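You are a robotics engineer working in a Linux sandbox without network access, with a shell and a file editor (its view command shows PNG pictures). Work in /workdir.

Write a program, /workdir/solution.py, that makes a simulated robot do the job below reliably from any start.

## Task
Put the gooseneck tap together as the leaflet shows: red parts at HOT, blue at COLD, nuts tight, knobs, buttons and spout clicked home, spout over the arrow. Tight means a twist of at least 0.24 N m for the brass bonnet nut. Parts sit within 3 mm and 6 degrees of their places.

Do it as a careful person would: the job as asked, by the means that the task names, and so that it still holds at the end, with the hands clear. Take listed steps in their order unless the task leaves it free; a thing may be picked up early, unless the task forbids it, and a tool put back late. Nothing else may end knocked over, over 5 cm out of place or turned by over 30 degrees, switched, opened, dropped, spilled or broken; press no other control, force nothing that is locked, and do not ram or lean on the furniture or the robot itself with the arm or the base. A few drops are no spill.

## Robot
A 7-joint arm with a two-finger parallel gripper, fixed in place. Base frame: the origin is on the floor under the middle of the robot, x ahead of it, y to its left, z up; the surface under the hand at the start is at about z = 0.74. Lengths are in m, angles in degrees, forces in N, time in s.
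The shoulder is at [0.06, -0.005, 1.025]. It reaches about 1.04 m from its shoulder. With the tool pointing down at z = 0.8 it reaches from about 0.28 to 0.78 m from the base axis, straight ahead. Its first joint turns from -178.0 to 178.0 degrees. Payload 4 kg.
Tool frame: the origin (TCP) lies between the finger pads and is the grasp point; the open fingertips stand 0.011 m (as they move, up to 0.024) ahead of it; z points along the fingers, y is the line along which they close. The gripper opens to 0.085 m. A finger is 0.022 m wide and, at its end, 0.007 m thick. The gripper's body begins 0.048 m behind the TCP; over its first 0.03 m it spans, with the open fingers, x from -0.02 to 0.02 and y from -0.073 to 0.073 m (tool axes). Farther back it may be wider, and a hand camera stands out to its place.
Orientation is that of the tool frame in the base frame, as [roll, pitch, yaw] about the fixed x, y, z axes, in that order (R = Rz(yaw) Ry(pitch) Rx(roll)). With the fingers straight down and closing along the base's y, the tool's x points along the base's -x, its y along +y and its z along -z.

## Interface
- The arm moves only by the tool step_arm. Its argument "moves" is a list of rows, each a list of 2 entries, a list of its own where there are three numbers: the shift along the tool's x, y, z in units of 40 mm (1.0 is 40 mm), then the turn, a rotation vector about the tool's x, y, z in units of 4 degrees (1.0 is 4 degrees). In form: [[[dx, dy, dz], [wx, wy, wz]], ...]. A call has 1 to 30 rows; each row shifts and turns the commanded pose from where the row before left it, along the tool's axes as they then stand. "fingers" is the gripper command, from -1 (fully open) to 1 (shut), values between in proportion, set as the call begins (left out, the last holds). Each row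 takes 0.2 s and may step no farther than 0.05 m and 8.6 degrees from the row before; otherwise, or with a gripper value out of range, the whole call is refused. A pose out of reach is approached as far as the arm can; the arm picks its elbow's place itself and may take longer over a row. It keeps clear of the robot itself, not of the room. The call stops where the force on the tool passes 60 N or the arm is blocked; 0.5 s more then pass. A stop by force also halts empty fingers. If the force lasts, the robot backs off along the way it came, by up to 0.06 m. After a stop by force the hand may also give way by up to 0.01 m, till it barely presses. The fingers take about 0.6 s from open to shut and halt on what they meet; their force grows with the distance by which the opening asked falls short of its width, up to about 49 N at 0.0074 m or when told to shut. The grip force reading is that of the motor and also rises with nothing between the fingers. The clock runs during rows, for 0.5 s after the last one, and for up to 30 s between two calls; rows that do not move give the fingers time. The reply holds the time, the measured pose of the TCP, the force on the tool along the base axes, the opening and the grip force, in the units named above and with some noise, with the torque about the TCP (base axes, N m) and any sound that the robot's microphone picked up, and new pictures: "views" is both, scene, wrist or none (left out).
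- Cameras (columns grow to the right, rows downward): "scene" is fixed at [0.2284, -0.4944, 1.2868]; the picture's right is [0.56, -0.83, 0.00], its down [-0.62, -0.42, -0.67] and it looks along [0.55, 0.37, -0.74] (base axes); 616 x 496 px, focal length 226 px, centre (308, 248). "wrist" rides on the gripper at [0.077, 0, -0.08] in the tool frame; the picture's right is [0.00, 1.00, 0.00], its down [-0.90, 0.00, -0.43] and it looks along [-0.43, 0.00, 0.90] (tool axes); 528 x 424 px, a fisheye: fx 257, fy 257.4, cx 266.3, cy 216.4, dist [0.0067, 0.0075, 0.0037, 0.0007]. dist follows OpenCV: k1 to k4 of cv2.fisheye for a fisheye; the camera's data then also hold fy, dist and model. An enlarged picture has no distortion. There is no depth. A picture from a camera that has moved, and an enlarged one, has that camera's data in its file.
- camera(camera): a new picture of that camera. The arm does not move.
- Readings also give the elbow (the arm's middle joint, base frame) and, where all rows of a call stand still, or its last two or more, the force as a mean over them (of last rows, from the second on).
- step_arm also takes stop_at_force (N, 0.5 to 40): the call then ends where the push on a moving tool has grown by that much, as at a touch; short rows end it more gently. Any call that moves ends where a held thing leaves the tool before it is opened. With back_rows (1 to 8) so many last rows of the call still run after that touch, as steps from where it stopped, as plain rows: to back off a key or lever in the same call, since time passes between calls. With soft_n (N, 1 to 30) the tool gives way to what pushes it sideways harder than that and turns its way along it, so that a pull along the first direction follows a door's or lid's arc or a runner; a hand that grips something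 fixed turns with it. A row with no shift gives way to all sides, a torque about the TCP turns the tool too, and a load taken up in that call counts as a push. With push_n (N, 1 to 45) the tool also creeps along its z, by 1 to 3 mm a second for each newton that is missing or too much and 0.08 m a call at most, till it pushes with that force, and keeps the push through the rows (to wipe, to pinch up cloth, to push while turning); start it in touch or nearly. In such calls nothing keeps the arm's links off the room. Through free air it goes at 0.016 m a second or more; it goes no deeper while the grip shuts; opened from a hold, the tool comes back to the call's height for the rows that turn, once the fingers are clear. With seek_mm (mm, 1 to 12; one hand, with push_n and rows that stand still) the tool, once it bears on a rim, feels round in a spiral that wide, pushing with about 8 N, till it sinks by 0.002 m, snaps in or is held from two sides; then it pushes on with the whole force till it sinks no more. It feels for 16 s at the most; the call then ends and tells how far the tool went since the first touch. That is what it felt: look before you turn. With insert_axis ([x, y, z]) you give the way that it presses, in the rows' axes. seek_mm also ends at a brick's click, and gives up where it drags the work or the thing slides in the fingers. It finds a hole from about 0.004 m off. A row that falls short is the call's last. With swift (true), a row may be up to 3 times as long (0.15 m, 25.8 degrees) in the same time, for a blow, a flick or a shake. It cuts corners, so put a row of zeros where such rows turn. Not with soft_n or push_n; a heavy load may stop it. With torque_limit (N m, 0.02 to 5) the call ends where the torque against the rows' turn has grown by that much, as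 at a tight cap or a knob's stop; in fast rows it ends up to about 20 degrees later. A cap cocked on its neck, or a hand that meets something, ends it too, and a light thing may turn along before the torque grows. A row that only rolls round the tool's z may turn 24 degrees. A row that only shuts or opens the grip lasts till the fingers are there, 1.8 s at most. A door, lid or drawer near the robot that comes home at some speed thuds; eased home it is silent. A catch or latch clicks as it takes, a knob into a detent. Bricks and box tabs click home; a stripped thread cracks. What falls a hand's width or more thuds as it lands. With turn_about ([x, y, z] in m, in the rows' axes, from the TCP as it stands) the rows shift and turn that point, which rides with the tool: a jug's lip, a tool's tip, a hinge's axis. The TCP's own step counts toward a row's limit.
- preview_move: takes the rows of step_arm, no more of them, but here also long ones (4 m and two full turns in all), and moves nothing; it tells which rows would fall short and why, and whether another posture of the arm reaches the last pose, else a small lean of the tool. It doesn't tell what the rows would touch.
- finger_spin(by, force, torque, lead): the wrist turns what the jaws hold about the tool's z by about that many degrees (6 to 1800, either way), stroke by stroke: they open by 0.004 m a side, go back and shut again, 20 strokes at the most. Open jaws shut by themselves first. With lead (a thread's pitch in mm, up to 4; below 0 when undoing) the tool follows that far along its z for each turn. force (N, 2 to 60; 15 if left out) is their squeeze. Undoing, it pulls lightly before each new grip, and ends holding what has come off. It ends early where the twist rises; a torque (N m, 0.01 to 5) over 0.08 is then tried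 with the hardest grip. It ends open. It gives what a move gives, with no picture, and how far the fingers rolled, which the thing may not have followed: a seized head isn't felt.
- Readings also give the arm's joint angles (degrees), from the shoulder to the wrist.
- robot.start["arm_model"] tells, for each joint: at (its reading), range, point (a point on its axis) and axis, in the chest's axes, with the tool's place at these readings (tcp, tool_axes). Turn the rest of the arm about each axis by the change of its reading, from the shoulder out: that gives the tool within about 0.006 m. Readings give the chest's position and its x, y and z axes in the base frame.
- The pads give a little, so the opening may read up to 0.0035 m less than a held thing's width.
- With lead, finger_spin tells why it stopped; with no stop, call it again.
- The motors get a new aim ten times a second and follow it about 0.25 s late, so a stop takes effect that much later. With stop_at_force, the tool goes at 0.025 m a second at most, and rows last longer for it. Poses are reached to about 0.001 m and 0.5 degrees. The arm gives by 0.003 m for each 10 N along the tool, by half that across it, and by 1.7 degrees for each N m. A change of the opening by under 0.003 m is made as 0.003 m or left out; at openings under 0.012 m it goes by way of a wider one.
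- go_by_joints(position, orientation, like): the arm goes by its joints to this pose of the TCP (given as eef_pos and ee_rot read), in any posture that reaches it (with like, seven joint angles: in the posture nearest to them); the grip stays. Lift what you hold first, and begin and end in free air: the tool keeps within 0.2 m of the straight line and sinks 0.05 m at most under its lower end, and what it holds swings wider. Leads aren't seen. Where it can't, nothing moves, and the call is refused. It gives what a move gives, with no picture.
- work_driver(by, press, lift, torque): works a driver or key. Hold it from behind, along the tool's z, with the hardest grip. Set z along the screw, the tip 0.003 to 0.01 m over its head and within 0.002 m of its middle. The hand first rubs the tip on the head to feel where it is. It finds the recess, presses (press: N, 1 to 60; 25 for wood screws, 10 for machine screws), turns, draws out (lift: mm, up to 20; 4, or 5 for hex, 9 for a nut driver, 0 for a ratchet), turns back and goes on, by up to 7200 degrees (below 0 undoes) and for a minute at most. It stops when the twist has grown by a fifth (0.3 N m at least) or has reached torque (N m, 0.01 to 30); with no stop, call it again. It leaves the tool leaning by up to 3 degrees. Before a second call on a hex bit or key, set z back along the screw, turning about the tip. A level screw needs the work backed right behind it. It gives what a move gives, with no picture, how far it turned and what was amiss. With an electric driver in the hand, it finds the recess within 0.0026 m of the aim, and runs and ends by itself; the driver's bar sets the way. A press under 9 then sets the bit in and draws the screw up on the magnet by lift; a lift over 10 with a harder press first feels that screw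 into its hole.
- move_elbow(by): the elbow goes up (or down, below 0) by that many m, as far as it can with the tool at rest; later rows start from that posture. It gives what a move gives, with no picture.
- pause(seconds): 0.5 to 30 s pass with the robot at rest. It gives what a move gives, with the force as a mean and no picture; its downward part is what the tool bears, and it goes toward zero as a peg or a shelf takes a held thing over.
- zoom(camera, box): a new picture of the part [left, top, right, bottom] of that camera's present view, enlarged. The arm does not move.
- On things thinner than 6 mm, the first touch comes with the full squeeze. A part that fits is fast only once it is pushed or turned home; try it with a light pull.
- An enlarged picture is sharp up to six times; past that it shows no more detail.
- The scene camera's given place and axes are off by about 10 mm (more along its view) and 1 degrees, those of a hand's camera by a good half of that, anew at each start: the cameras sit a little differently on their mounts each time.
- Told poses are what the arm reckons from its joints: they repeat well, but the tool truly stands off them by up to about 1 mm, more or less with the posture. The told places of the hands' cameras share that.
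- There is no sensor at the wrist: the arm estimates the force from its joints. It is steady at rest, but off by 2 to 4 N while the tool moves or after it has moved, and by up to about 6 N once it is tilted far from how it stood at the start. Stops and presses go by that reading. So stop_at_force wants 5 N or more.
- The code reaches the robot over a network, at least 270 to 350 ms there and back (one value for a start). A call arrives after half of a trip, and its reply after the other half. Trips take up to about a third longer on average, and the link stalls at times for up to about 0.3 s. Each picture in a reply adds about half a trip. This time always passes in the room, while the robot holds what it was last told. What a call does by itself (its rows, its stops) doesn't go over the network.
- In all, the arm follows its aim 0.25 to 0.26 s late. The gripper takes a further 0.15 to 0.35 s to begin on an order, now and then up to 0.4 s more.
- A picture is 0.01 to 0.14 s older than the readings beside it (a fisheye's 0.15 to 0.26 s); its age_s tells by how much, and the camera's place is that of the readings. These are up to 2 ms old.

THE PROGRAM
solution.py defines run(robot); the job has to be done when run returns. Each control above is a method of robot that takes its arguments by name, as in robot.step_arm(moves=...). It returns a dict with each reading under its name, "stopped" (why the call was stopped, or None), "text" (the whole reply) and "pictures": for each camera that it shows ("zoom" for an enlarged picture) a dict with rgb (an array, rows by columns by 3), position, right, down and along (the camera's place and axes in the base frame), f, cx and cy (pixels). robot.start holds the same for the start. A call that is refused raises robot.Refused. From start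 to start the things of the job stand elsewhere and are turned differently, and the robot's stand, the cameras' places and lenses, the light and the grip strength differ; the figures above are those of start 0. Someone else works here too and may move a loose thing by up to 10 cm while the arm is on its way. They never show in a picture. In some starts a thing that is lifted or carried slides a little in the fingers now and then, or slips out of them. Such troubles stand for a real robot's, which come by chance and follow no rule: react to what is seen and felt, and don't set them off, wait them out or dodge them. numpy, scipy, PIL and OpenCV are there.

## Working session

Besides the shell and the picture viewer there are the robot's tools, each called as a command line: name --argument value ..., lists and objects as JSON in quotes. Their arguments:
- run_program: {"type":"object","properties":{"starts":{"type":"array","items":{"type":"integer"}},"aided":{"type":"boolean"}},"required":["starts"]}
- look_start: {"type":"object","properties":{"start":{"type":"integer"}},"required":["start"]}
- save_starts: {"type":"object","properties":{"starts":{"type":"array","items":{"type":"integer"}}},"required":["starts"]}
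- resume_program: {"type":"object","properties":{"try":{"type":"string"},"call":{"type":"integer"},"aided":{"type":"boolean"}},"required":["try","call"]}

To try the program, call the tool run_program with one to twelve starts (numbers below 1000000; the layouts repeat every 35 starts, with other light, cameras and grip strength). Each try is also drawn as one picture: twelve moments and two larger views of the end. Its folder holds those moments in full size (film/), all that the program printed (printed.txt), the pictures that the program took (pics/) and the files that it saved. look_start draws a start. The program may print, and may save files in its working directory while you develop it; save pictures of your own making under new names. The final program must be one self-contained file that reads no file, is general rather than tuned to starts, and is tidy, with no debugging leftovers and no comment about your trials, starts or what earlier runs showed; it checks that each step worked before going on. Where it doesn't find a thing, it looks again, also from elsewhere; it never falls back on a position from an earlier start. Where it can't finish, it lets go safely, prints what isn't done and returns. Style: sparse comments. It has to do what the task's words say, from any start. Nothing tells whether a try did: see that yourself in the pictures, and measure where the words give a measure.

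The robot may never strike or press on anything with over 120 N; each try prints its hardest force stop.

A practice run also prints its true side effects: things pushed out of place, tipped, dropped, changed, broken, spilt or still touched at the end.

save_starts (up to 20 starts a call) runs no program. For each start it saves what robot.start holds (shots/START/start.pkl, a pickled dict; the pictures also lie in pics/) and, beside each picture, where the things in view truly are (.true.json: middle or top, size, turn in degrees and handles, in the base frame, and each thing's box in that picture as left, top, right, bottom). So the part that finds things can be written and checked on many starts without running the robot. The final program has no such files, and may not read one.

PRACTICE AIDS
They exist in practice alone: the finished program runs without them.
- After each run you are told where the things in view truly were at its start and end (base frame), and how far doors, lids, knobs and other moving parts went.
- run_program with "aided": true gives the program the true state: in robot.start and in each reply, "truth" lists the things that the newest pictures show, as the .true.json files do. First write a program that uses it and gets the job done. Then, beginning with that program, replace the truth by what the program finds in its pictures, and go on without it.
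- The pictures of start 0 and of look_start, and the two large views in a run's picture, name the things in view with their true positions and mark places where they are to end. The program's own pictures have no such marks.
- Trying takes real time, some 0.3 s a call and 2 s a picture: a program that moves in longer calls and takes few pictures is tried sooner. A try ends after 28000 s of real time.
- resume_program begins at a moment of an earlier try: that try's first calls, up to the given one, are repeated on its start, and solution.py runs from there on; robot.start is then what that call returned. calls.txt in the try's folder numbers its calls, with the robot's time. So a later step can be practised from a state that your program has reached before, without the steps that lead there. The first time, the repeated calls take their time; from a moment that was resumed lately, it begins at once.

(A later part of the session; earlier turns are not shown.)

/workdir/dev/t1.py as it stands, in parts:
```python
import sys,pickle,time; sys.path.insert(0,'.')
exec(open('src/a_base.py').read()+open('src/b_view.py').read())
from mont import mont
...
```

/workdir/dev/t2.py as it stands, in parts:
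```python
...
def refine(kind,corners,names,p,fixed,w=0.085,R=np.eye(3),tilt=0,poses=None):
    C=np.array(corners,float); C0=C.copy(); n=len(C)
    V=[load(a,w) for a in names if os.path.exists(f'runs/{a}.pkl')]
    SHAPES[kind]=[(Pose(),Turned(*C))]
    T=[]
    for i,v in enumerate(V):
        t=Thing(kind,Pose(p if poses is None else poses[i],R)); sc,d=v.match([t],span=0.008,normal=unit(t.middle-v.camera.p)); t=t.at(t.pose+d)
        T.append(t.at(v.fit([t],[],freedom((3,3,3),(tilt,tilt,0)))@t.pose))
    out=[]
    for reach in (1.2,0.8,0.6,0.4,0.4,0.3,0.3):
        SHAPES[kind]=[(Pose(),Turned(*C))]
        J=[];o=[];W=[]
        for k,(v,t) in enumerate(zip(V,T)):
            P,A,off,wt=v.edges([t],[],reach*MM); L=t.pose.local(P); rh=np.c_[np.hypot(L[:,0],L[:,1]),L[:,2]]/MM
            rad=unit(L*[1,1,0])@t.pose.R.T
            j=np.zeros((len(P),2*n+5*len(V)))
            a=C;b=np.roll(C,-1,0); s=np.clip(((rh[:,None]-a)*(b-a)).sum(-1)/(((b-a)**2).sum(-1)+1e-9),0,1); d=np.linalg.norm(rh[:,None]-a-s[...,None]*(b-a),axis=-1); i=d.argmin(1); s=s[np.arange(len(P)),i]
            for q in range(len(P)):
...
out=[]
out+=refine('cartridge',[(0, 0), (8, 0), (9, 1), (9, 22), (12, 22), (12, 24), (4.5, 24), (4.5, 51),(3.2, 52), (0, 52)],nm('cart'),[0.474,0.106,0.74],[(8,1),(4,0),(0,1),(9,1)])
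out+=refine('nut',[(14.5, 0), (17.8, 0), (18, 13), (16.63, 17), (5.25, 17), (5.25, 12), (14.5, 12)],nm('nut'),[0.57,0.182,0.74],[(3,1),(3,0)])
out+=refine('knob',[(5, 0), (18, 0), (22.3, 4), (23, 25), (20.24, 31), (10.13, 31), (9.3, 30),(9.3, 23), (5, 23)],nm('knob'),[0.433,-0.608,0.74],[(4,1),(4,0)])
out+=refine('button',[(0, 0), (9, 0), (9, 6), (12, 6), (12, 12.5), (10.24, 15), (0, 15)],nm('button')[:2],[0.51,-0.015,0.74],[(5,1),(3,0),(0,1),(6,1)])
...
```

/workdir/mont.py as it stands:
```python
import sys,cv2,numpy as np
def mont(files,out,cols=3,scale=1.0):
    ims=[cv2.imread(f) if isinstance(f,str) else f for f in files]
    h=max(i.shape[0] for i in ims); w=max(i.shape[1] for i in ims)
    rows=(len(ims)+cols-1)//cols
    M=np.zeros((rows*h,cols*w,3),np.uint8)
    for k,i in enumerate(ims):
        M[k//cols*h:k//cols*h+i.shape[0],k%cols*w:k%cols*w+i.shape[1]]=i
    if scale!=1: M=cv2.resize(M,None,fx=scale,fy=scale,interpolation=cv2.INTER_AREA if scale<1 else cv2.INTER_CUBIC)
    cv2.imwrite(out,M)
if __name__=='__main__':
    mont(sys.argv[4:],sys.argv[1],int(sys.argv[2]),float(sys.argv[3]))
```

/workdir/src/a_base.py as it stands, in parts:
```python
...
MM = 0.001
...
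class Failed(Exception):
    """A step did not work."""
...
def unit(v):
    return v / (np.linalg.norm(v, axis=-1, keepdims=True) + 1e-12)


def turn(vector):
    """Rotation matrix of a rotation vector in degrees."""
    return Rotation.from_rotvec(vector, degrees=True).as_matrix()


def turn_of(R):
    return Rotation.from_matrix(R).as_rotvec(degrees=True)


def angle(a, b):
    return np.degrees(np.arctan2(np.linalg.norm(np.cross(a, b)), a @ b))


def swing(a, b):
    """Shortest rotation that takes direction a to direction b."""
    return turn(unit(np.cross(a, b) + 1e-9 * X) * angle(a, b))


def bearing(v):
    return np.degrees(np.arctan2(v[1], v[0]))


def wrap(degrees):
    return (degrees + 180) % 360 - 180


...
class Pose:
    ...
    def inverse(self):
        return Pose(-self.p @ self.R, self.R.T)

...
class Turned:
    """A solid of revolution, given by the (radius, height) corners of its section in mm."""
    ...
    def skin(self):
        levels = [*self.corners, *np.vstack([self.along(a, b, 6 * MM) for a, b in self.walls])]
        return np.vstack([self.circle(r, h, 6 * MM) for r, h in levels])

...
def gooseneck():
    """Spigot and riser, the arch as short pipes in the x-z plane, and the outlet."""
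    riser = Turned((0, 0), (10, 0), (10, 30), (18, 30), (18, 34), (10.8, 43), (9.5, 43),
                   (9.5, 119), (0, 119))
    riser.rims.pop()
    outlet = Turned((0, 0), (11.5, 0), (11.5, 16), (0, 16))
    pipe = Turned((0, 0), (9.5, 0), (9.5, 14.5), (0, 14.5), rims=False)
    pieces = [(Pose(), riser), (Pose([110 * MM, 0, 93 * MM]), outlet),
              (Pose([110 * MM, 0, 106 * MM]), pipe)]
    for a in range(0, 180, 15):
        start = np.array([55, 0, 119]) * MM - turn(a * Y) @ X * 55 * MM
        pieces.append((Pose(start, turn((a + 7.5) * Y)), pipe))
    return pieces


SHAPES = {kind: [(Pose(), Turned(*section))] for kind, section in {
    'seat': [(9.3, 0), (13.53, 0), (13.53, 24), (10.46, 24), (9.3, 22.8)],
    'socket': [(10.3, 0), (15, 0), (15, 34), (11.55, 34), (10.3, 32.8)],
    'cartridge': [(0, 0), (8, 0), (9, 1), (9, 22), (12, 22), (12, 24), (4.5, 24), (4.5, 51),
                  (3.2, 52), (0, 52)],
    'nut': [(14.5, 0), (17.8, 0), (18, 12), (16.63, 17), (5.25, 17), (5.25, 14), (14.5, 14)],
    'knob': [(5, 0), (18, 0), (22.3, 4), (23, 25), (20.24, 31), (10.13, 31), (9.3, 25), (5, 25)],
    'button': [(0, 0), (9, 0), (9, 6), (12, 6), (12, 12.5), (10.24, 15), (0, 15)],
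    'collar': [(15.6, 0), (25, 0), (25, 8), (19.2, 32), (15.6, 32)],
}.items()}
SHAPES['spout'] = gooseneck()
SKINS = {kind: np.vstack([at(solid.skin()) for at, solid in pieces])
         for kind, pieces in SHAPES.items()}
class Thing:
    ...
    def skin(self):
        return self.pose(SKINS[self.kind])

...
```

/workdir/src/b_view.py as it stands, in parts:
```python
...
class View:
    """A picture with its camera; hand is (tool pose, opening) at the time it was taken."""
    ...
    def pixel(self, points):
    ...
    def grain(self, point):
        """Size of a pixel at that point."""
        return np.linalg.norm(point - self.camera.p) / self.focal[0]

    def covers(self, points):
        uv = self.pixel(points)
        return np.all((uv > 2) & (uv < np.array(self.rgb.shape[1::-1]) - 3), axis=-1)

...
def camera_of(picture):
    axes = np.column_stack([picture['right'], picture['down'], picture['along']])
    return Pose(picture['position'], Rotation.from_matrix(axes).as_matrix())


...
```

View /workdir/tmp/a.png

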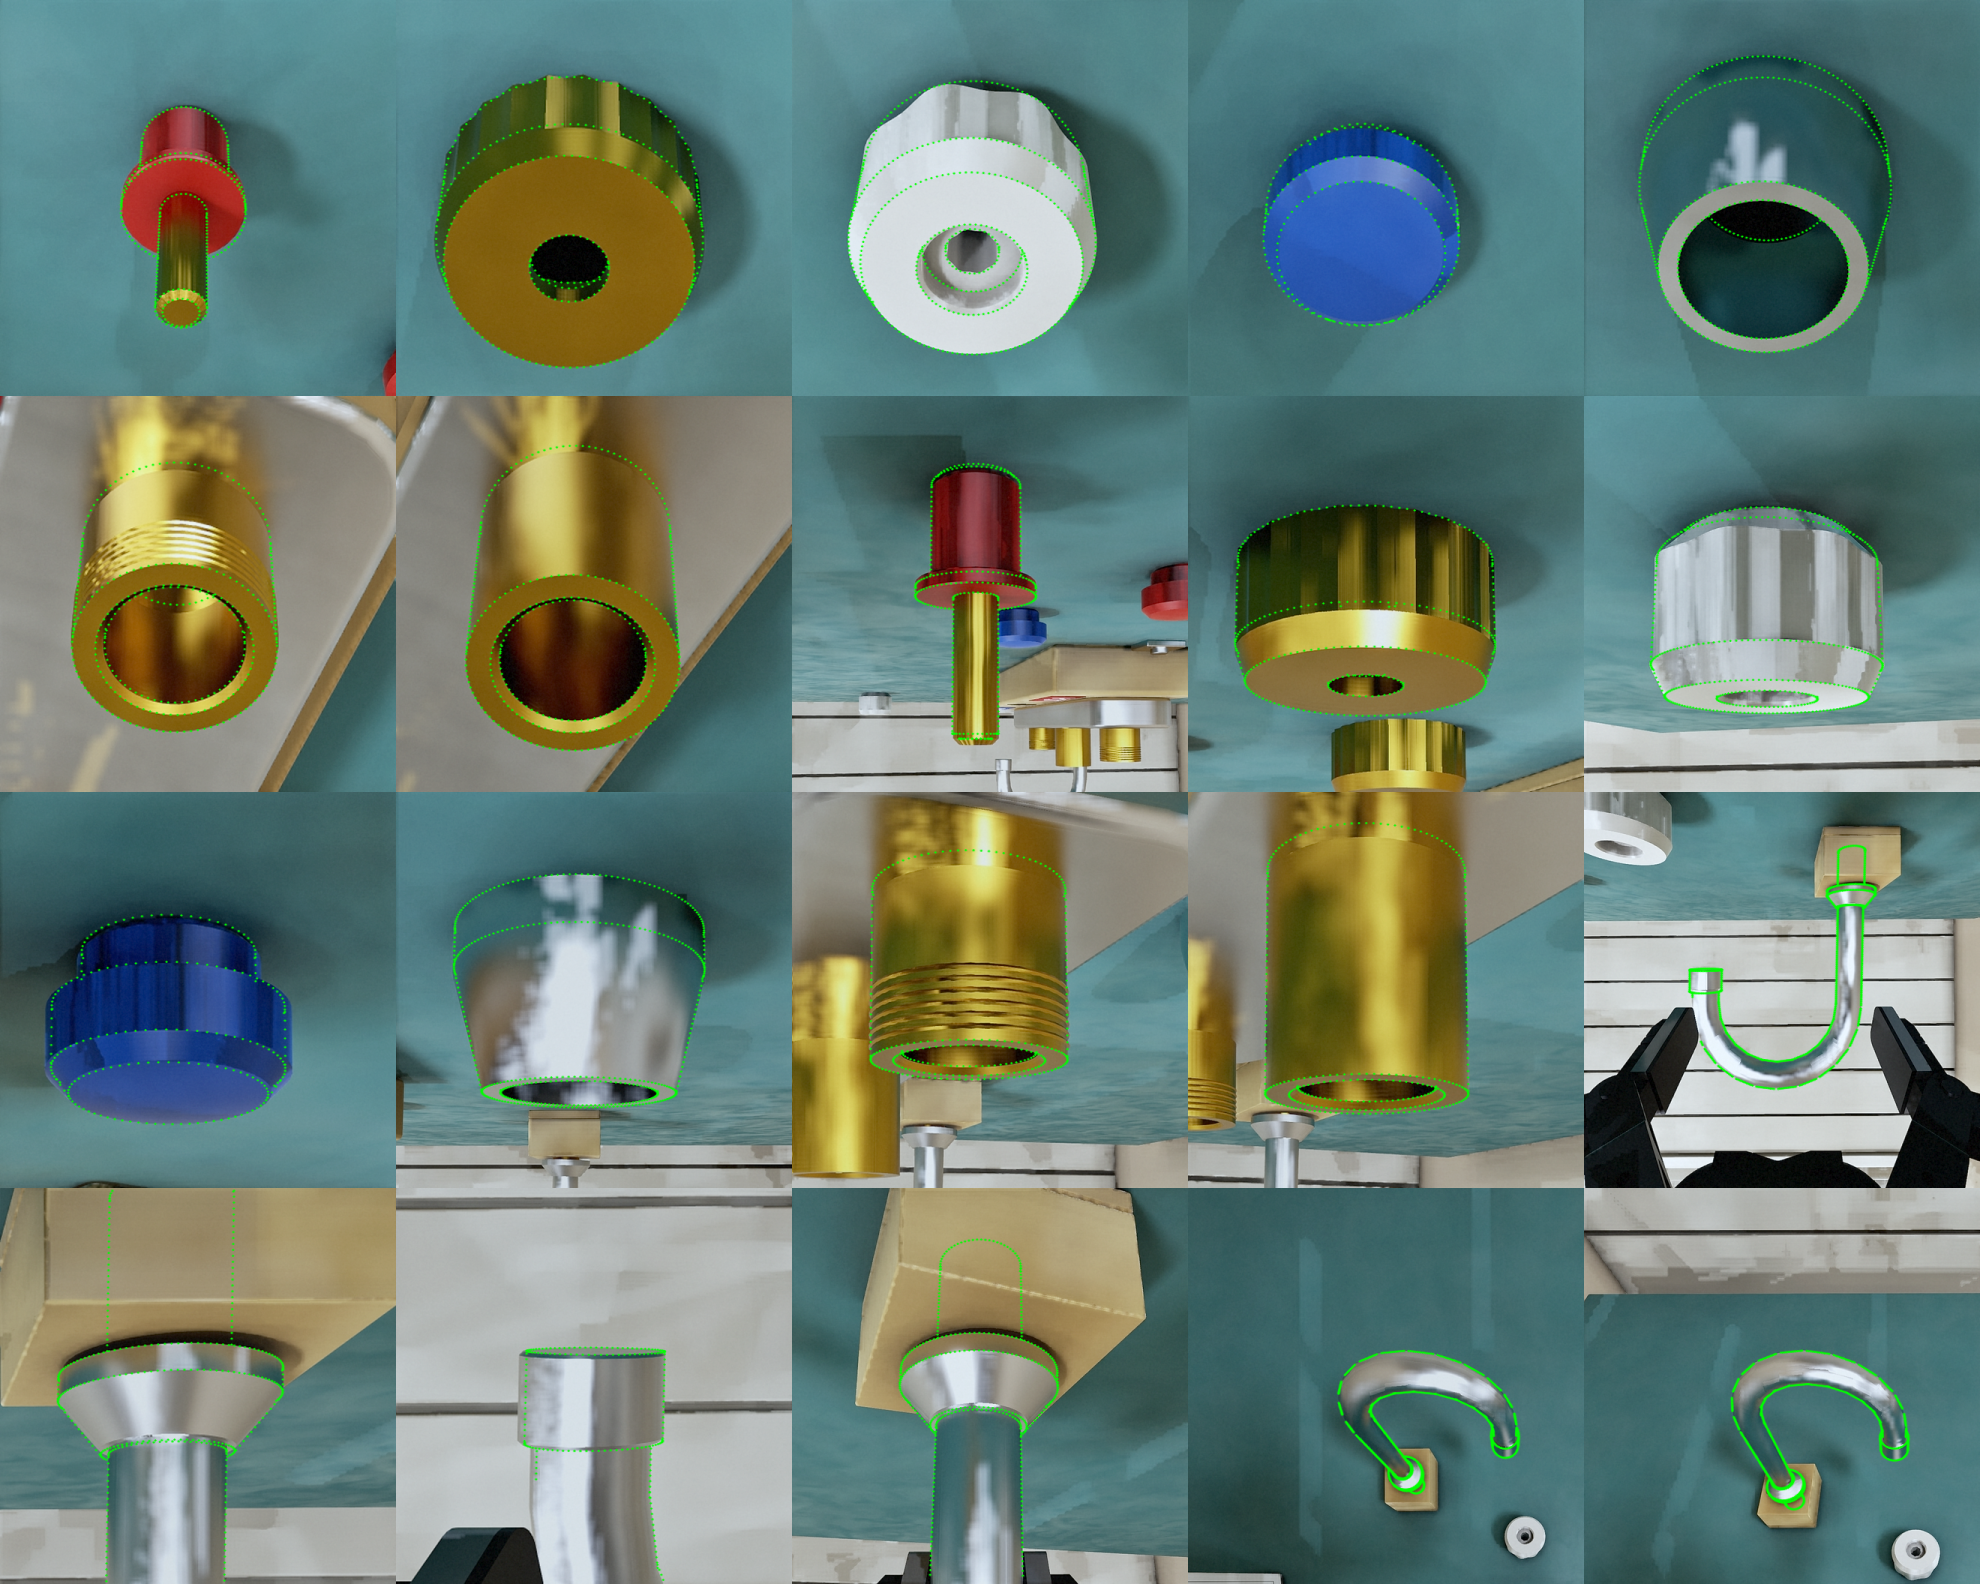

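```bash
cd /workdir && sed -i "s/nm('knob'),\[0.433,-0.608,0.74\],\[(4,1),(4,0)\])/nm('knob'),None,[(4,1),(4,0)],poses=[[0.433,-0.608,0.74]]*2+[[0.59,-0.483,0.74]]*3)/; s/for reach in (1.2,0.8,0.6,0.4,0.4,0.3,0.3)/for reach in (0.8,0.6,0.4,0.4,0.3,0.3,0.3)/; s/(9, 22), (12, 22), (12, 24), (4.5, 24), (4.5, 51),(3.2, 52), (0, 52)\],nm('cart')/(9, 21), (12, 21), (12, 23.5), (4.5, 23.5), (4.5, 51),(3.2, 52), (0, 52)],nm('cart')[:2]/" dev/t2.py && python3 dev/t2.py
```

```text
cartridge [(0.0, 0.0), (8.3, 0.74), (9.0, 2.1), (8.97, 21.0), (12.0, 21.34), (12.03, 23.78), (4.52, 24.07), (4.37, 52.06), (3.3, 52.0), (0.0, 52.0)]
    [[474.0, 108.2, 739.8], [473.7, 107.2, 740.1]] [0.72, 0.83]
nut [(13.95, 0.62), (18.11, 0.09), (18.15, 12.98), (16.63, 17.0), (5.25, 17.03), (5.37, 12.55), (14.5, 12.0)]
    [[569.5, 182.7, 740.3], [569.7, 181.7, 740.2], [571.1, 181.8, 740.7], [570.6, 182.4, 740.5], [569.5, 181.5, 740.5]] [0.88, 0.9, 0.91, 0.97, 0.86]
knob [(4.82, 0.83), (17.46, -0.34), (23.26, 5.72), (23.3, 24.92), (20.24, 31.0), (10.26, 31.02), (9.44, 29.92), (9.71, 23.28), (5.05, 22.93)]
    [[433.5, -606.7, 740.7], [432.6, -607.2, 739.5], [591.1, -482.7, 739.8], [590.4, -482.6, 740.0], [589.9, -482.4, 739.6]] [0.75, 0.81, 0.84, 0.83, 0.78]
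button [(0.0, 0.0), (8.71, 1.14), (8.36, 5.99), (12.0, 6.98), (11.97, 13.0), (9.96, 15.0), (0.0, 15.0)]
    [[508.6, -12.5, 740.4], [508.8, -13.6, 740.8]] [0.76, 0.89]
collar [(15.62, 0.88), (25.4, -0.18), (25.48, 8.39), (19.23, 32.0), (15.6, 32.0)]
    [[738.9, -242.1, 740.6], [738.1, -243.1, 738.9], [739.1, -242.9, 739.1], [738.2, -243.2, 740.1]] [0.72, 0.79, 0.8, 0.75]
seat [(9.51, -0.21), (13.53, -0.11), (13.53, 22.0), (10.48, 22.03), (9.47, 20.96)]
    [[609.6, -146.5, 790.8], [609.6, -147.2, 791.1], [609.4, -147.8, 792.0], [609.5, -147.8, 791.5], [609.9, -147.4, 790.8], [609.5, -147.2, 791.2], [609.6, -147.7, 791.5]] [0.74, 0.8, 0.84, 0.89, 0.8, 0.87, 0.79]
socket [(9.81, 1.11), (15.04, -0.14), (15.0, 32.0), (11.57, 32.03), (10.35, 30.75)]
    [[608.8, -247.8, 791.0], [609.3, -248.7, 791.4], [609.6, -249.5, 791.7], [609.7, -249.8, 791.4], [609.9, -249.4, 791.1], [609.6, -249.1, 791.6], [609.7, -249.6, 791.8]] [0.76, 0.84, 0.86, 0.84, 0.86, 0.82, 0.87]
spout [(0.0, 0.0), (9.8, -0.57), (10.06, 30.0), (18.01, 29.99), (18.0, 34.0), (10.6, 42.72), (9.51, 42.65), (9.5, 119.0), (0.0, 119.0)]
    [[718.5, -547.6, 784.5], [608.2, -247.9, 830.0]] [0.76, 0.69]
```

View /workdir/tmp/a.png

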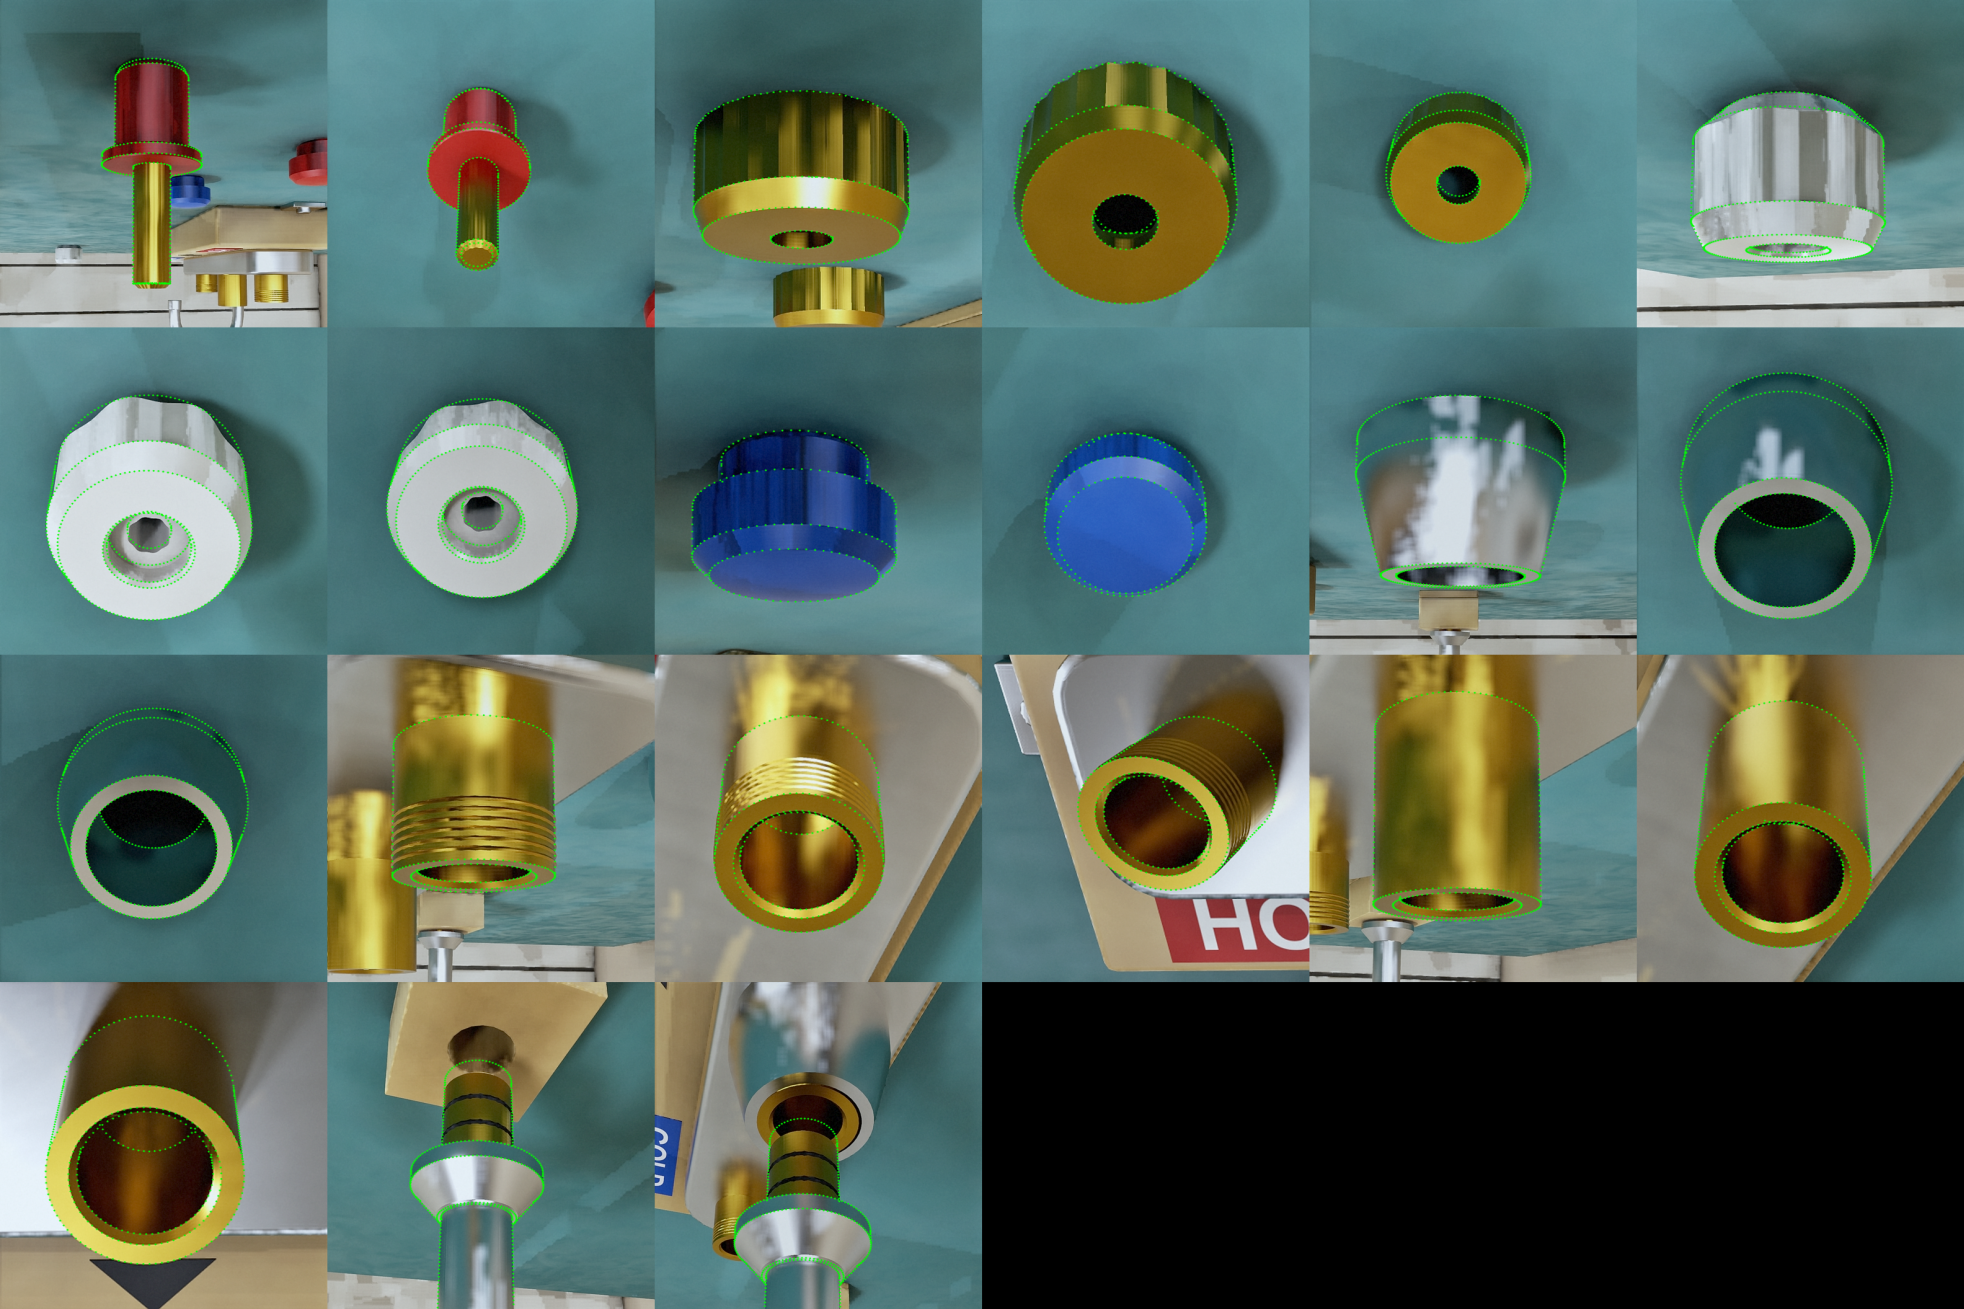

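```bash
cd /workdir && python3 - <<'E'
import re
s=open('src/a_base.py').read()
a=s.index("SHAPES = {kind"); b=s.index("SHAPES['spout']")
s=s[:a]+'''SHAPES = {kind: [(Pose(), Turned(*section))] for kind, section in {
    'seat': [(9.45, 0), (13.5, 0), (13.5, 22), (10.46, 22), (9.45, 21)],
    'socket': [(10.35, 0), (15, 0), (15, 32), (11.57, 32), (10.35, 30.8)],
    'cartridge': [(0, 0), (8, 0), (9, 1.2), (9, 21.3), (12, 21.3), (12, 23.8), (4.5, 24),
                  (4.4, 51), (3.2, 52), (0, 52)],
    'nut': [(14.5, 0), (18, 0), (18.15, 13), (16.63, 17), (5.25, 17), (5.25, 13), (14.5, 13)],
    'knob': [(5, 0), (17.5, 0), (23, 5.5), (23.3, 25), (20.24, 31), (10.25, 31), (9.5, 30),
             (9.5, 23), (5, 23)],
    'button': [(0, 0), (8.7, 0), (8.7, 6.8), (12, 6.8), (12, 13), (10, 15), (0, 15)],
    'collar': [(15.6, 0), (25.3, 0), (25.3, 8.4), (19.23, 32), (15.6, 32)],
}.items()}
'''+s[b:]
s=s.replace('''Turned((0, 0), (10, 0), (10, 30), (18, 30), (18, 34), (10.8, 43), (9.5, 43),
                   (9.5, 119), (0, 119))''','''Turned((0, 0), (8, 0), (10, 3.5), (10, 30), (18, 30), (18, 34), (10.6, 42.7),
                   (9.5, 42.7), (9.5, 119), (0, 119))''')
open('src/a_base.py','w').write(s)
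E
cat > src/c_arm.py <<'E'

# ---------------------------------------------------------------- moving

SHOULDER = np.array([0.06, -0.005, 1.025])
UPPER_ARM, FOREARM, HAND = 0.421, 0.314, 0.31
LONGEST = 0.718
DOWN = np.diag([1.0, -1.0, -1.0])
STILL = [[0, 0, 0], [0, 0, 0]]
OPEN = 0.085


class Dropped(Failed):
    """The held part has left the fingers."""


def attitude(heading, lean=0, flip=False):
    """Tool leaning its tip toward a heading, camera on that side (flip: on the other)."""
    return turn(heading * Z) @ turn(-lean * Y) @ DOWN @ turn(180 * flip * Z)


def to_polar(tool):
    """Radius, bearing, height, twist against the bearing, and the two parts of the tilt."""
    offset = tool.p - SHOULDER
    tilt = swing(-Z, tool.axis)
    twist = bearing(tilt.T @ tool.R[:, 0])
    return np.array([np.hypot(*offset[:2]), bearing(offset), tool.p[2],
                     wrap(twist - bearing(offset)), *(turn_of(tilt) @ turn(twist * Z))[:2]])


def from_polar(radius, azimuth, height, twist=0, roll=0, pitch=0):
    place = SHOULDER * (1, 1, 0) + turn(azimuth * Z) @ [radius, 0, height]
    return Pose(place, turn((azimuth + twist) * Z) @ turn([roll, pitch, 0]) @ DOWN)


def between(a, b, step, degrees=7):
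    """Poses after a up to b, sweeping round the robot and never winding the wrist up."""
    a, b = to_polar(a), to_polar(b)
    d = b - a
    length = np.linalg.norm([d[0], np.radians(d[1]) * max(a[0], b[0]), d[2]])
    rotation = abs(d[1] + d[3]) + np.hypot(d[4], d[5])
    count = int(max(length / step, rotation / degrees)) + 1
    return [from_polar(*(a + d * (i + 1) / count)) for i in range(count)]


def wrist_of(tool):
    return tool.p - HAND * tool.axis - SHOULDER


def wrist_bend(tool):
    """Angle between forearm and hand with the elbow up."""
    wrist = wrist_of(tool)
    span = np.linalg.norm(wrist)
    cosine = (span ** 2 + FOREARM ** 2 - UPPER_ARM ** 2) / (2 * span * FOREARM)
    dip = turn(unit(np.cross(Z, wrist)) * np.degrees(np.arccos(np.clip(cosine, -1, 1))))
    return angle(dip @ wrist, tool.axis)


def reachable(tool):
    wrist = wrist_of(tool)
    return (np.linalg.norm(wrist) < LONGEST and np.hypot(*wrist[:2]) > 0.17
            and wrist_bend(tool) < 110 and abs(to_polar(tool)[3]) < 160)


def drawn_in(tool):
    """The pose, moved toward the robot as far as the arm's length demands."""
    wrist = wrist_of(tool)
    excess = np.hypot(*wrist[:2]) - np.sqrt(max(LONGEST ** 2 - wrist[2] ** 2, 0)) + 1e-6
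    return tool + unit(wrist * (1, 1, 0)) * -max(excess, 0)


class Arm:
    def __init__(self, robot):
        self.robot = robot
        self.clicks = 0
        self.note(robot.start)
        self.aim = self.tool
        self.wide = robot.start['pictures']['wrist']
        self.mount = self.tool.inverse() @ camera_of(self.wide)

    def note(self, reply):
        self.reply, self.opening = reply, reply['opening']
        self.tool = Pose(reply['eef_pos'],
                         Rotation.from_euler('xyz', reply['ee_rot'], degrees=True).as_matrix())
        self.clicks += sum('snap' in line or 'click' in line
                           for line in reply['text'].splitlines() if line.startswith('heard'))
        if 'left the tool' in (reply['stopped'] or ''):
            self.aim = self.tool
            raise Dropped('the part slipped out of the fingers')

    def follow(self, poses, rest=2, opening=None, **options):
        """Runs through the poses; False if the arm was stopped on the way."""
        if opening is not None:
            options['fingers'] = float(np.clip(1 - 2 * opening / OPEN, -1, 1))
        poses = [*poses, *[poses[-1] if poses else self.aim] * rest]
        for first in range(0, len(poses), 30):
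            rows = []
            for pose in poses[first:first + 30]:
                step, self.aim = self.aim.inverse() @ pose, pose
                rows.append([(step.p / 0.04).round(7).tolist(),
                             (turn_of(step.R) / 4).round(7).tolist()])
            self.note(self.robot.step_arm(moves=rows, **options))
            if self.reply['stopped'] or 'out of reach' in self.reply['text']:
                self.aim = self.tool
                return False
        return True

    def go(self, *stations, step=0.03, **options):
        """A move through free air."""
        poses = [pose for a, b in zip((self.aim, *stations), stations)
                 for pose in between(a, b, step)]
        if not self.follow([drawn_in(pose) for pose in poses], **options):
            raise Failed('the arm was held up on its way')
        self.recentre()

    def recentre(self):
        """Rows are relative, so the reckoned aim is drawn toward the readings at rest."""
        error = self.aim.inverse() @ self.tool
        share = 1 if np.linalg.norm(error.p) > 1.5 * MM else 0.4
        self.aim = self.aim @ Pose(error.p * share, turn(turn_of(error.R) * share))

    def feel(self, target, force=7, step=2 * MM):
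        """Moves till the target or a touch; True at a touch."""
        return not self.follow(between(self.aim, target, step), stop_at_force=force)

    def fingers(self, opening):
        self.follow([], rest=1, opening=opening)

    def unwind(self, tool):
        """Goes by the joints to a high pose, in the plain elbow-up posture."""
        self.note(self.robot.go_by_joints(
            position=tool.p.tolist(),
            orientation=Rotation.from_matrix(tool.R).as_euler('xyz', degrees=True).tolist(),
            like=[float(bearing(wrist_of(tool))), 10, 0, 90, 0, 60, 0]))
        self.aim = tool
        self.follow([])
        self.recentre()

    def view(self, picture):
        return View(picture, (self.tool, self.opening), self.tool @ self.mount)

    def look(self):
        return self.view(self.robot.camera(camera='wrist')['pictures']['wrist'])

    def zoom(self, things, margin):
        """An enlarged picture of the things and what lies within margin of them."""
        wide = self.view(self.wide)
        points = np.vstack([thing.skin() for thing in things])
        points = points[wide.covers(points)]
        if len(points) < 10:
            raise Failed('a part is out of sight')
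        uv = wide.pixel(points)
        low, high = uv.min(0), uv.max(0)
        half = max((high - low).max() / 2 + margin / wide.grain(points.mean(0)), 30)
        size = np.array(wide.rgb.shape[1::-1])
        half = min(half, size.min() / 2)
        middle = np.clip((low + high) / 2, half, size - half)
        box = [int(n) for n in (*(middle - half), *(middle + half))]
        return self.view(self.robot.zoom(camera='wrist', box=box)['pictures']['zoom'])

E
cat > dev/s1.py <<'E'
def run(robot):
    import pickle
    arm=Arm(robot); out=[]
    arm.go(drawn_in(Pose(arm.tool.p*(1,1,0)+1.1*Z,arm.tool.R)))
    arm.unwind(from_polar(0.37,0,1.07,0,0,-28)); print(arm.reply['joint angles'])
    for az in (0,-48,48):
        arm.go(from_polar(0.37,az,1.07,0,0,-28)); print(arm.reply['joint angles'],arm.reply['eef_pos'],arm.reply['ee_rot'])
        r=robot.camera(camera='wrist'); v=arm.view(r['pictures']['wrist']); out.append((v.picture,arm.tool.p,arm.tool.R,arm.opening,v.camera.p,v.camera.R,r.get('truth')))
    pickle.dump(out,open('survey.pkl','wb'))
E
cat src/a_base.py src/b_view.py src/c_arm.py dev/s1.py > solution.py
```

```text
(no output)
```

run_program --starts '[0,4,7,19]' --aided true

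```text
start 0: the program ran to its end; ended at 24 s after 9 calls; force stops 0; side effects: none; picture: runs/017_start0/film.png
truly, at the start (base frame, m): red cartridge middle [0.474, 0.106, 0.766], turned 160.0 degrees; blue cartridge middle [0.816, 0.075, 0.766], turned -67.0 degrees; chrome spout collar middle [0.739, -0.243, 0.756], turned 83.0 degrees; brass bonnet nut middle [0.57, 0.182, 0.748], turned -159.0 degrees; brass bonnet nut middle [0.611, 0.084, 0.748], turned 141.0 degrees; white tap knob middle [0.59, -0.483, 0.755], turned -81.0 degrees; white tap knob middle [0.433, -0.608, 0.755], turned 152.0 degrees; red index button middle [0.546, 0.055, 0.747], turned 90.0 degrees; blue index button middle [0.51, -0.015, 0.747], turned -134.0 degrees; gooseneck spout middle [0.667, -0.55, 0.835], turned -90.0 degrees
truly, at the end (base frame, m): red cartridge middle [0.474, 0.106, 0.766], turned 160.0 degrees; blue cartridge middle [0.816, 0.075, 0.766], turned -67.0 degrees; chrome spout collar middle [0.739, -0.243, 0.756], turned 83.0 degrees; brass bonnet nut middle [0.57, 0.182, 0.748], turned -159.0 degrees; brass bonnet nut middle [0.611, 0.084, 0.748], turned 141.0 degrees; white tap knob middle [0.59, -0.483, 0.755], turned -81.0 degrees; white tap knob middle [0.433, -0.608, 0.755], turned 152.0 degrees; red index button middle [0.546, 0.055, 0.747], turned 90.0 degrees; blue index button middle [0.51, -0.015, 0.747], turned -134.0 degrees; gooseneck spout middle [0.667, -0.55, 0.835], turned -90.0 degrees
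[-25.7, -10.4, -19.3, 117.3, -8.6, 45.0, 10.1]
[-25.5, -10.4, -19.0, 117.4, -9.0, 44.9, 11.1] [0.4299, -0.0054, 1.0696] [-179.9, -27.9, 0.2]
[-48.7, -9.8, 0.6, 117.6, -1.1, 44.1, 1.9] [0.3074, -0.279, 1.0701] [-179.7, -28.0, -48.1]
[-4.4, -13.5, -39.3, 117.3, -19.2, 46.9, 21.7] [0.3078, 0.2714, 1.0687] [179.9, -27.9, 48.0]

start 4: the program ran to its end; ended at 23 s after 9 calls; force stops 0; side effects: none; picture: runs/017_start4/film.png
truly, at the start (base frame, m): red cartridge middle [0.63, 0.008, 0.766], turned 33.0 degrees; blue cartridge middle [0.681, -0.407, 0.766], turned 128.0 degrees; chrome spout collar middle [0.368, -0.539, 0.756], turned -161.0 degrees; brass bonnet nut middle [0.733, -0.241, 0.748], turned 110.0 degrees; brass bonnet nut middle [0.683, -0.196, 0.748], turned 12.0 degrees; white tap knob middle [0.257, -0.373, 0.755], turned 52.0 degrees; white tap knob middle [0.186, -0.527, 0.755], turned -98.0 degrees; red index button middle [0.738, -0.153, 0.747], turned -168.0 degrees; blue index button middle [0.639, -0.068, 0.747], turned 85.0 degrees; gooseneck spout middle [0.365, -0.648, 0.835], turned -135.0 degrees
truly, at the end (base frame, m): red cartridge middle [0.63, 0.008, 0.766], turned 33.0 degrees; blue cartridge middle [0.681, -0.407, 0.766], turned 128.0 degrees; chrome spout collar middle [0.368, -0.539, 0.756], turned -161.0 degrees; brass bonnet nut middle [0.733, -0.241, 0.748], turned 110.0 degrees; brass bonnet nut middle [0.683, -0.196, 0.748], turned 12.0 degrees; white tap knob middle [0.257, -0.373, 0.755], turned 52.0 degrees; white tap knob middle [0.186, -0.527, 0.755], turned -98.0 degrees; red index button middle [0.738, -0.153, 0.747], turned -168.0 degrees; blue index button middle [0.639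, -0.068, 0.747], turned 85.0 degrees; gooseneck spout middle [0.365, -0.648, 0.835], turned -135.0 degrees
[-20.3, -10.3, -15.1, 117.5, -7.0, 44.6, 8.6]
[-20.3, -10.3, -15.1, 117.5, -7.0, 44.6, 8.6] [0.43, -0.0047, 1.0702] [179.9, -28.0, 0.1]
[-43.9, -9.8, 4.8, 117.7, 0.2, 44.2, 0.6] [0.3069, -0.2803, 1.0694] [-179.7, -27.9, -48.1]
[1.8, -12.8, -34.9, 117.5, -16.4, 46.2, 18.9] [0.308, 0.2701, 1.0694] [179.6, -28.0, 48.2]

start 7: the program ran to its end; ended at 24 s after 9 calls; force stops 0; side effects: none; picture: runs/017_start7/film.png
truly, at the start (base frame, m): red cartridge middle [0.55, 0.556, 0.766], turned 77.0 degrees; blue cartridge middle [0.47, 0.461, 0.766], turned -171.0 degrees; chrome spout collar middle [0.714, 0.047, 0.756], turned 47.0 degrees; brass bonnet nut middle [0.438, 0.361, 0.748], turned 9.0 degrees; brass bonnet nut middle [0.581, 0.436, 0.748], turned -11.0 degrees; white tap knob middle [0.578, -0.079, 0.755], turned 5.0 degrees; white tap knob middle [0.488, -0.148, 0.755], turned 147.0 degrees; red index button middle [0.364, 0.558, 0.747], turned -5.0 degrees; blue index button middle [0.425, 0.273, 0.747], turned -53.0 degrees; gooseneck spout middle [0.666, -0.15, 0.835], turned -90.0 degrees; leaflet middle [0.925, 0.182, 0.873], turned -99.0 degrees
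truly, at the end (base frame, m): red cartridge middle [0.55, 0.556, 0.766], turned 77.0 degrees; blue cartridge middle [0.47, 0.461, 0.766], turned -171.0 degrees; chrome spout collar middle [0.714, 0.047, 0.756], turned 47.0 degrees; brass bonnet nut middle [0.438, 0.361, 0.748], turned 9.0 degrees; brass bonnet nut middle [0.581, 0.436, 0.748], turned -11.0 degrees; white tap knob middle [0.578, -0.079, 0.755], turned 5.0 degrees; white tap knob middle [0.488, -0.148, 0.755], turned 147.0 degrees; red index button middle [0.364, 0.558, 0.747], turned -5.0 degrees; blue index button middle [0.425, 0.273, 0.747], turned -53.0 degrees; gooseneck spout middle [0.666, -0.15, 0.835], turned -90.0 degrees
[-22.7, -10.3, -16.8, 117.5, -8.0, 44.7, 9.8]
[-22.7, -10.3, -16.8, 117.5, -8.0, 44.7, 9.8] [0.4303, -0.0052, 1.07] [-179.9, -28.0, 0.0]
[-23.8, -11.0, 20.4, 118.0, 7.7, 44.7, -7.2] [0.3072, -0.2798, 1.0697] [179.9, -27.8, -47.9]
[21.2, -11.2, -20.3, 117.9, -9.4, 44.9, 11.1] [0.3069, 0.2705, 1.0698] [179.9, -28.1, 48.2]

start 19: the program ran to its end; ended at 23 s after 9 calls; force stops 0; side effects: none; picture: runs/017_start19/film.png
truly, at the start (base frame, m): red cartridge middle [0.374, 0.562, 0.766], turned -64.0 degrees; blue cartridge middle [0.399, 0.751, 0.766], turned -27.0 degrees; chrome spout collar middle [0.554, 0.202, 0.756], turned 74.0 degrees; brass bonnet nut middle [0.357, 0.626, 0.748], turned -72.0 degrees; brass bonnet nut middle [0.441, 0.37, 0.748], turned -9.0 degrees; white tap knob middle [0.699, 0.152, 0.755], turned -72.0 degrees; white tap knob middle [0.668, 0.002, 0.755], turned 130.0 degrees; blue index button middle [0.238, 0.487, 0.747], turned 85.0 degrees; gooseneck spout middle [0.86, 0.224, 0.835], turned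 -45.0 degrees
truly, at the end (base frame, m): red cartridge middle [0.374, 0.562, 0.766], turned -64.0 degrees; blue cartridge middle [0.399, 0.751, 0.766], turned -27.0 degrees; chrome spout collar middle [0.554, 0.202, 0.756], turned 74.0 degrees; brass bonnet nut middle [0.357, 0.626, 0.748], turned -72.0 degrees; brass bonnet nut middle [0.441, 0.37, 0.748], turned -9.0 degrees; white tap knob middle [0.699, 0.152, 0.755], turned -72.0 degrees; white tap knob middle [0.668, 0.002, 0.755], turned 130.0 degrees; red index button middle [0.275, 0.657, 0.747], turned 65.0 degrees; blue index button middle [0.238, 0.487, 0.747], turned 85.0 degrees; gooseneck spout middle [0.86, 0.224, 0.835], turned -45.0 degrees
[-25.2, -10.4, -19.1, 117.3, -8.2, 44.9, 10.0]
[-25.2, -10.4, -19.1, 117.3, -8.2, 44.9, 10.0] [0.4301, -0.0047, 1.0702] [179.8, -28.0, 0.1]
[-40.8, -10.0, 7.0, 118.0, 1.8, 43.8, -1.1] [0.3065, -0.2804, 1.0691] [-179.9, -28.1, -48.2]
[6.9, -12.5, -30.7, 117.4, -15.0, 46.3, 17.2] [0.3073, 0.2695, 1.0719] [180.0, -28.1, 48.0]
```

```bash
cd /workdir && ls runs/017_start0 runs/017_start0/pics; python3 mont.py tmp/a.png 3 0.9 $(for s in 0 4 7 19; do ls runs/017_start$s/pics/*wrist.png | tail -3; done)
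```

```text
runs/017_start0:
calls.txt
film
film.png
pics
printed.txt
solution.py
survey.pkl

runs/017_start0/pics:
000_scene.json
000_scene.png
000_wrist.json
000_wrist.png
006_wrist.json
006_wrist.png
009_wrist.json
009_wrist.png
012_wrist.json
012_wrist.png
```

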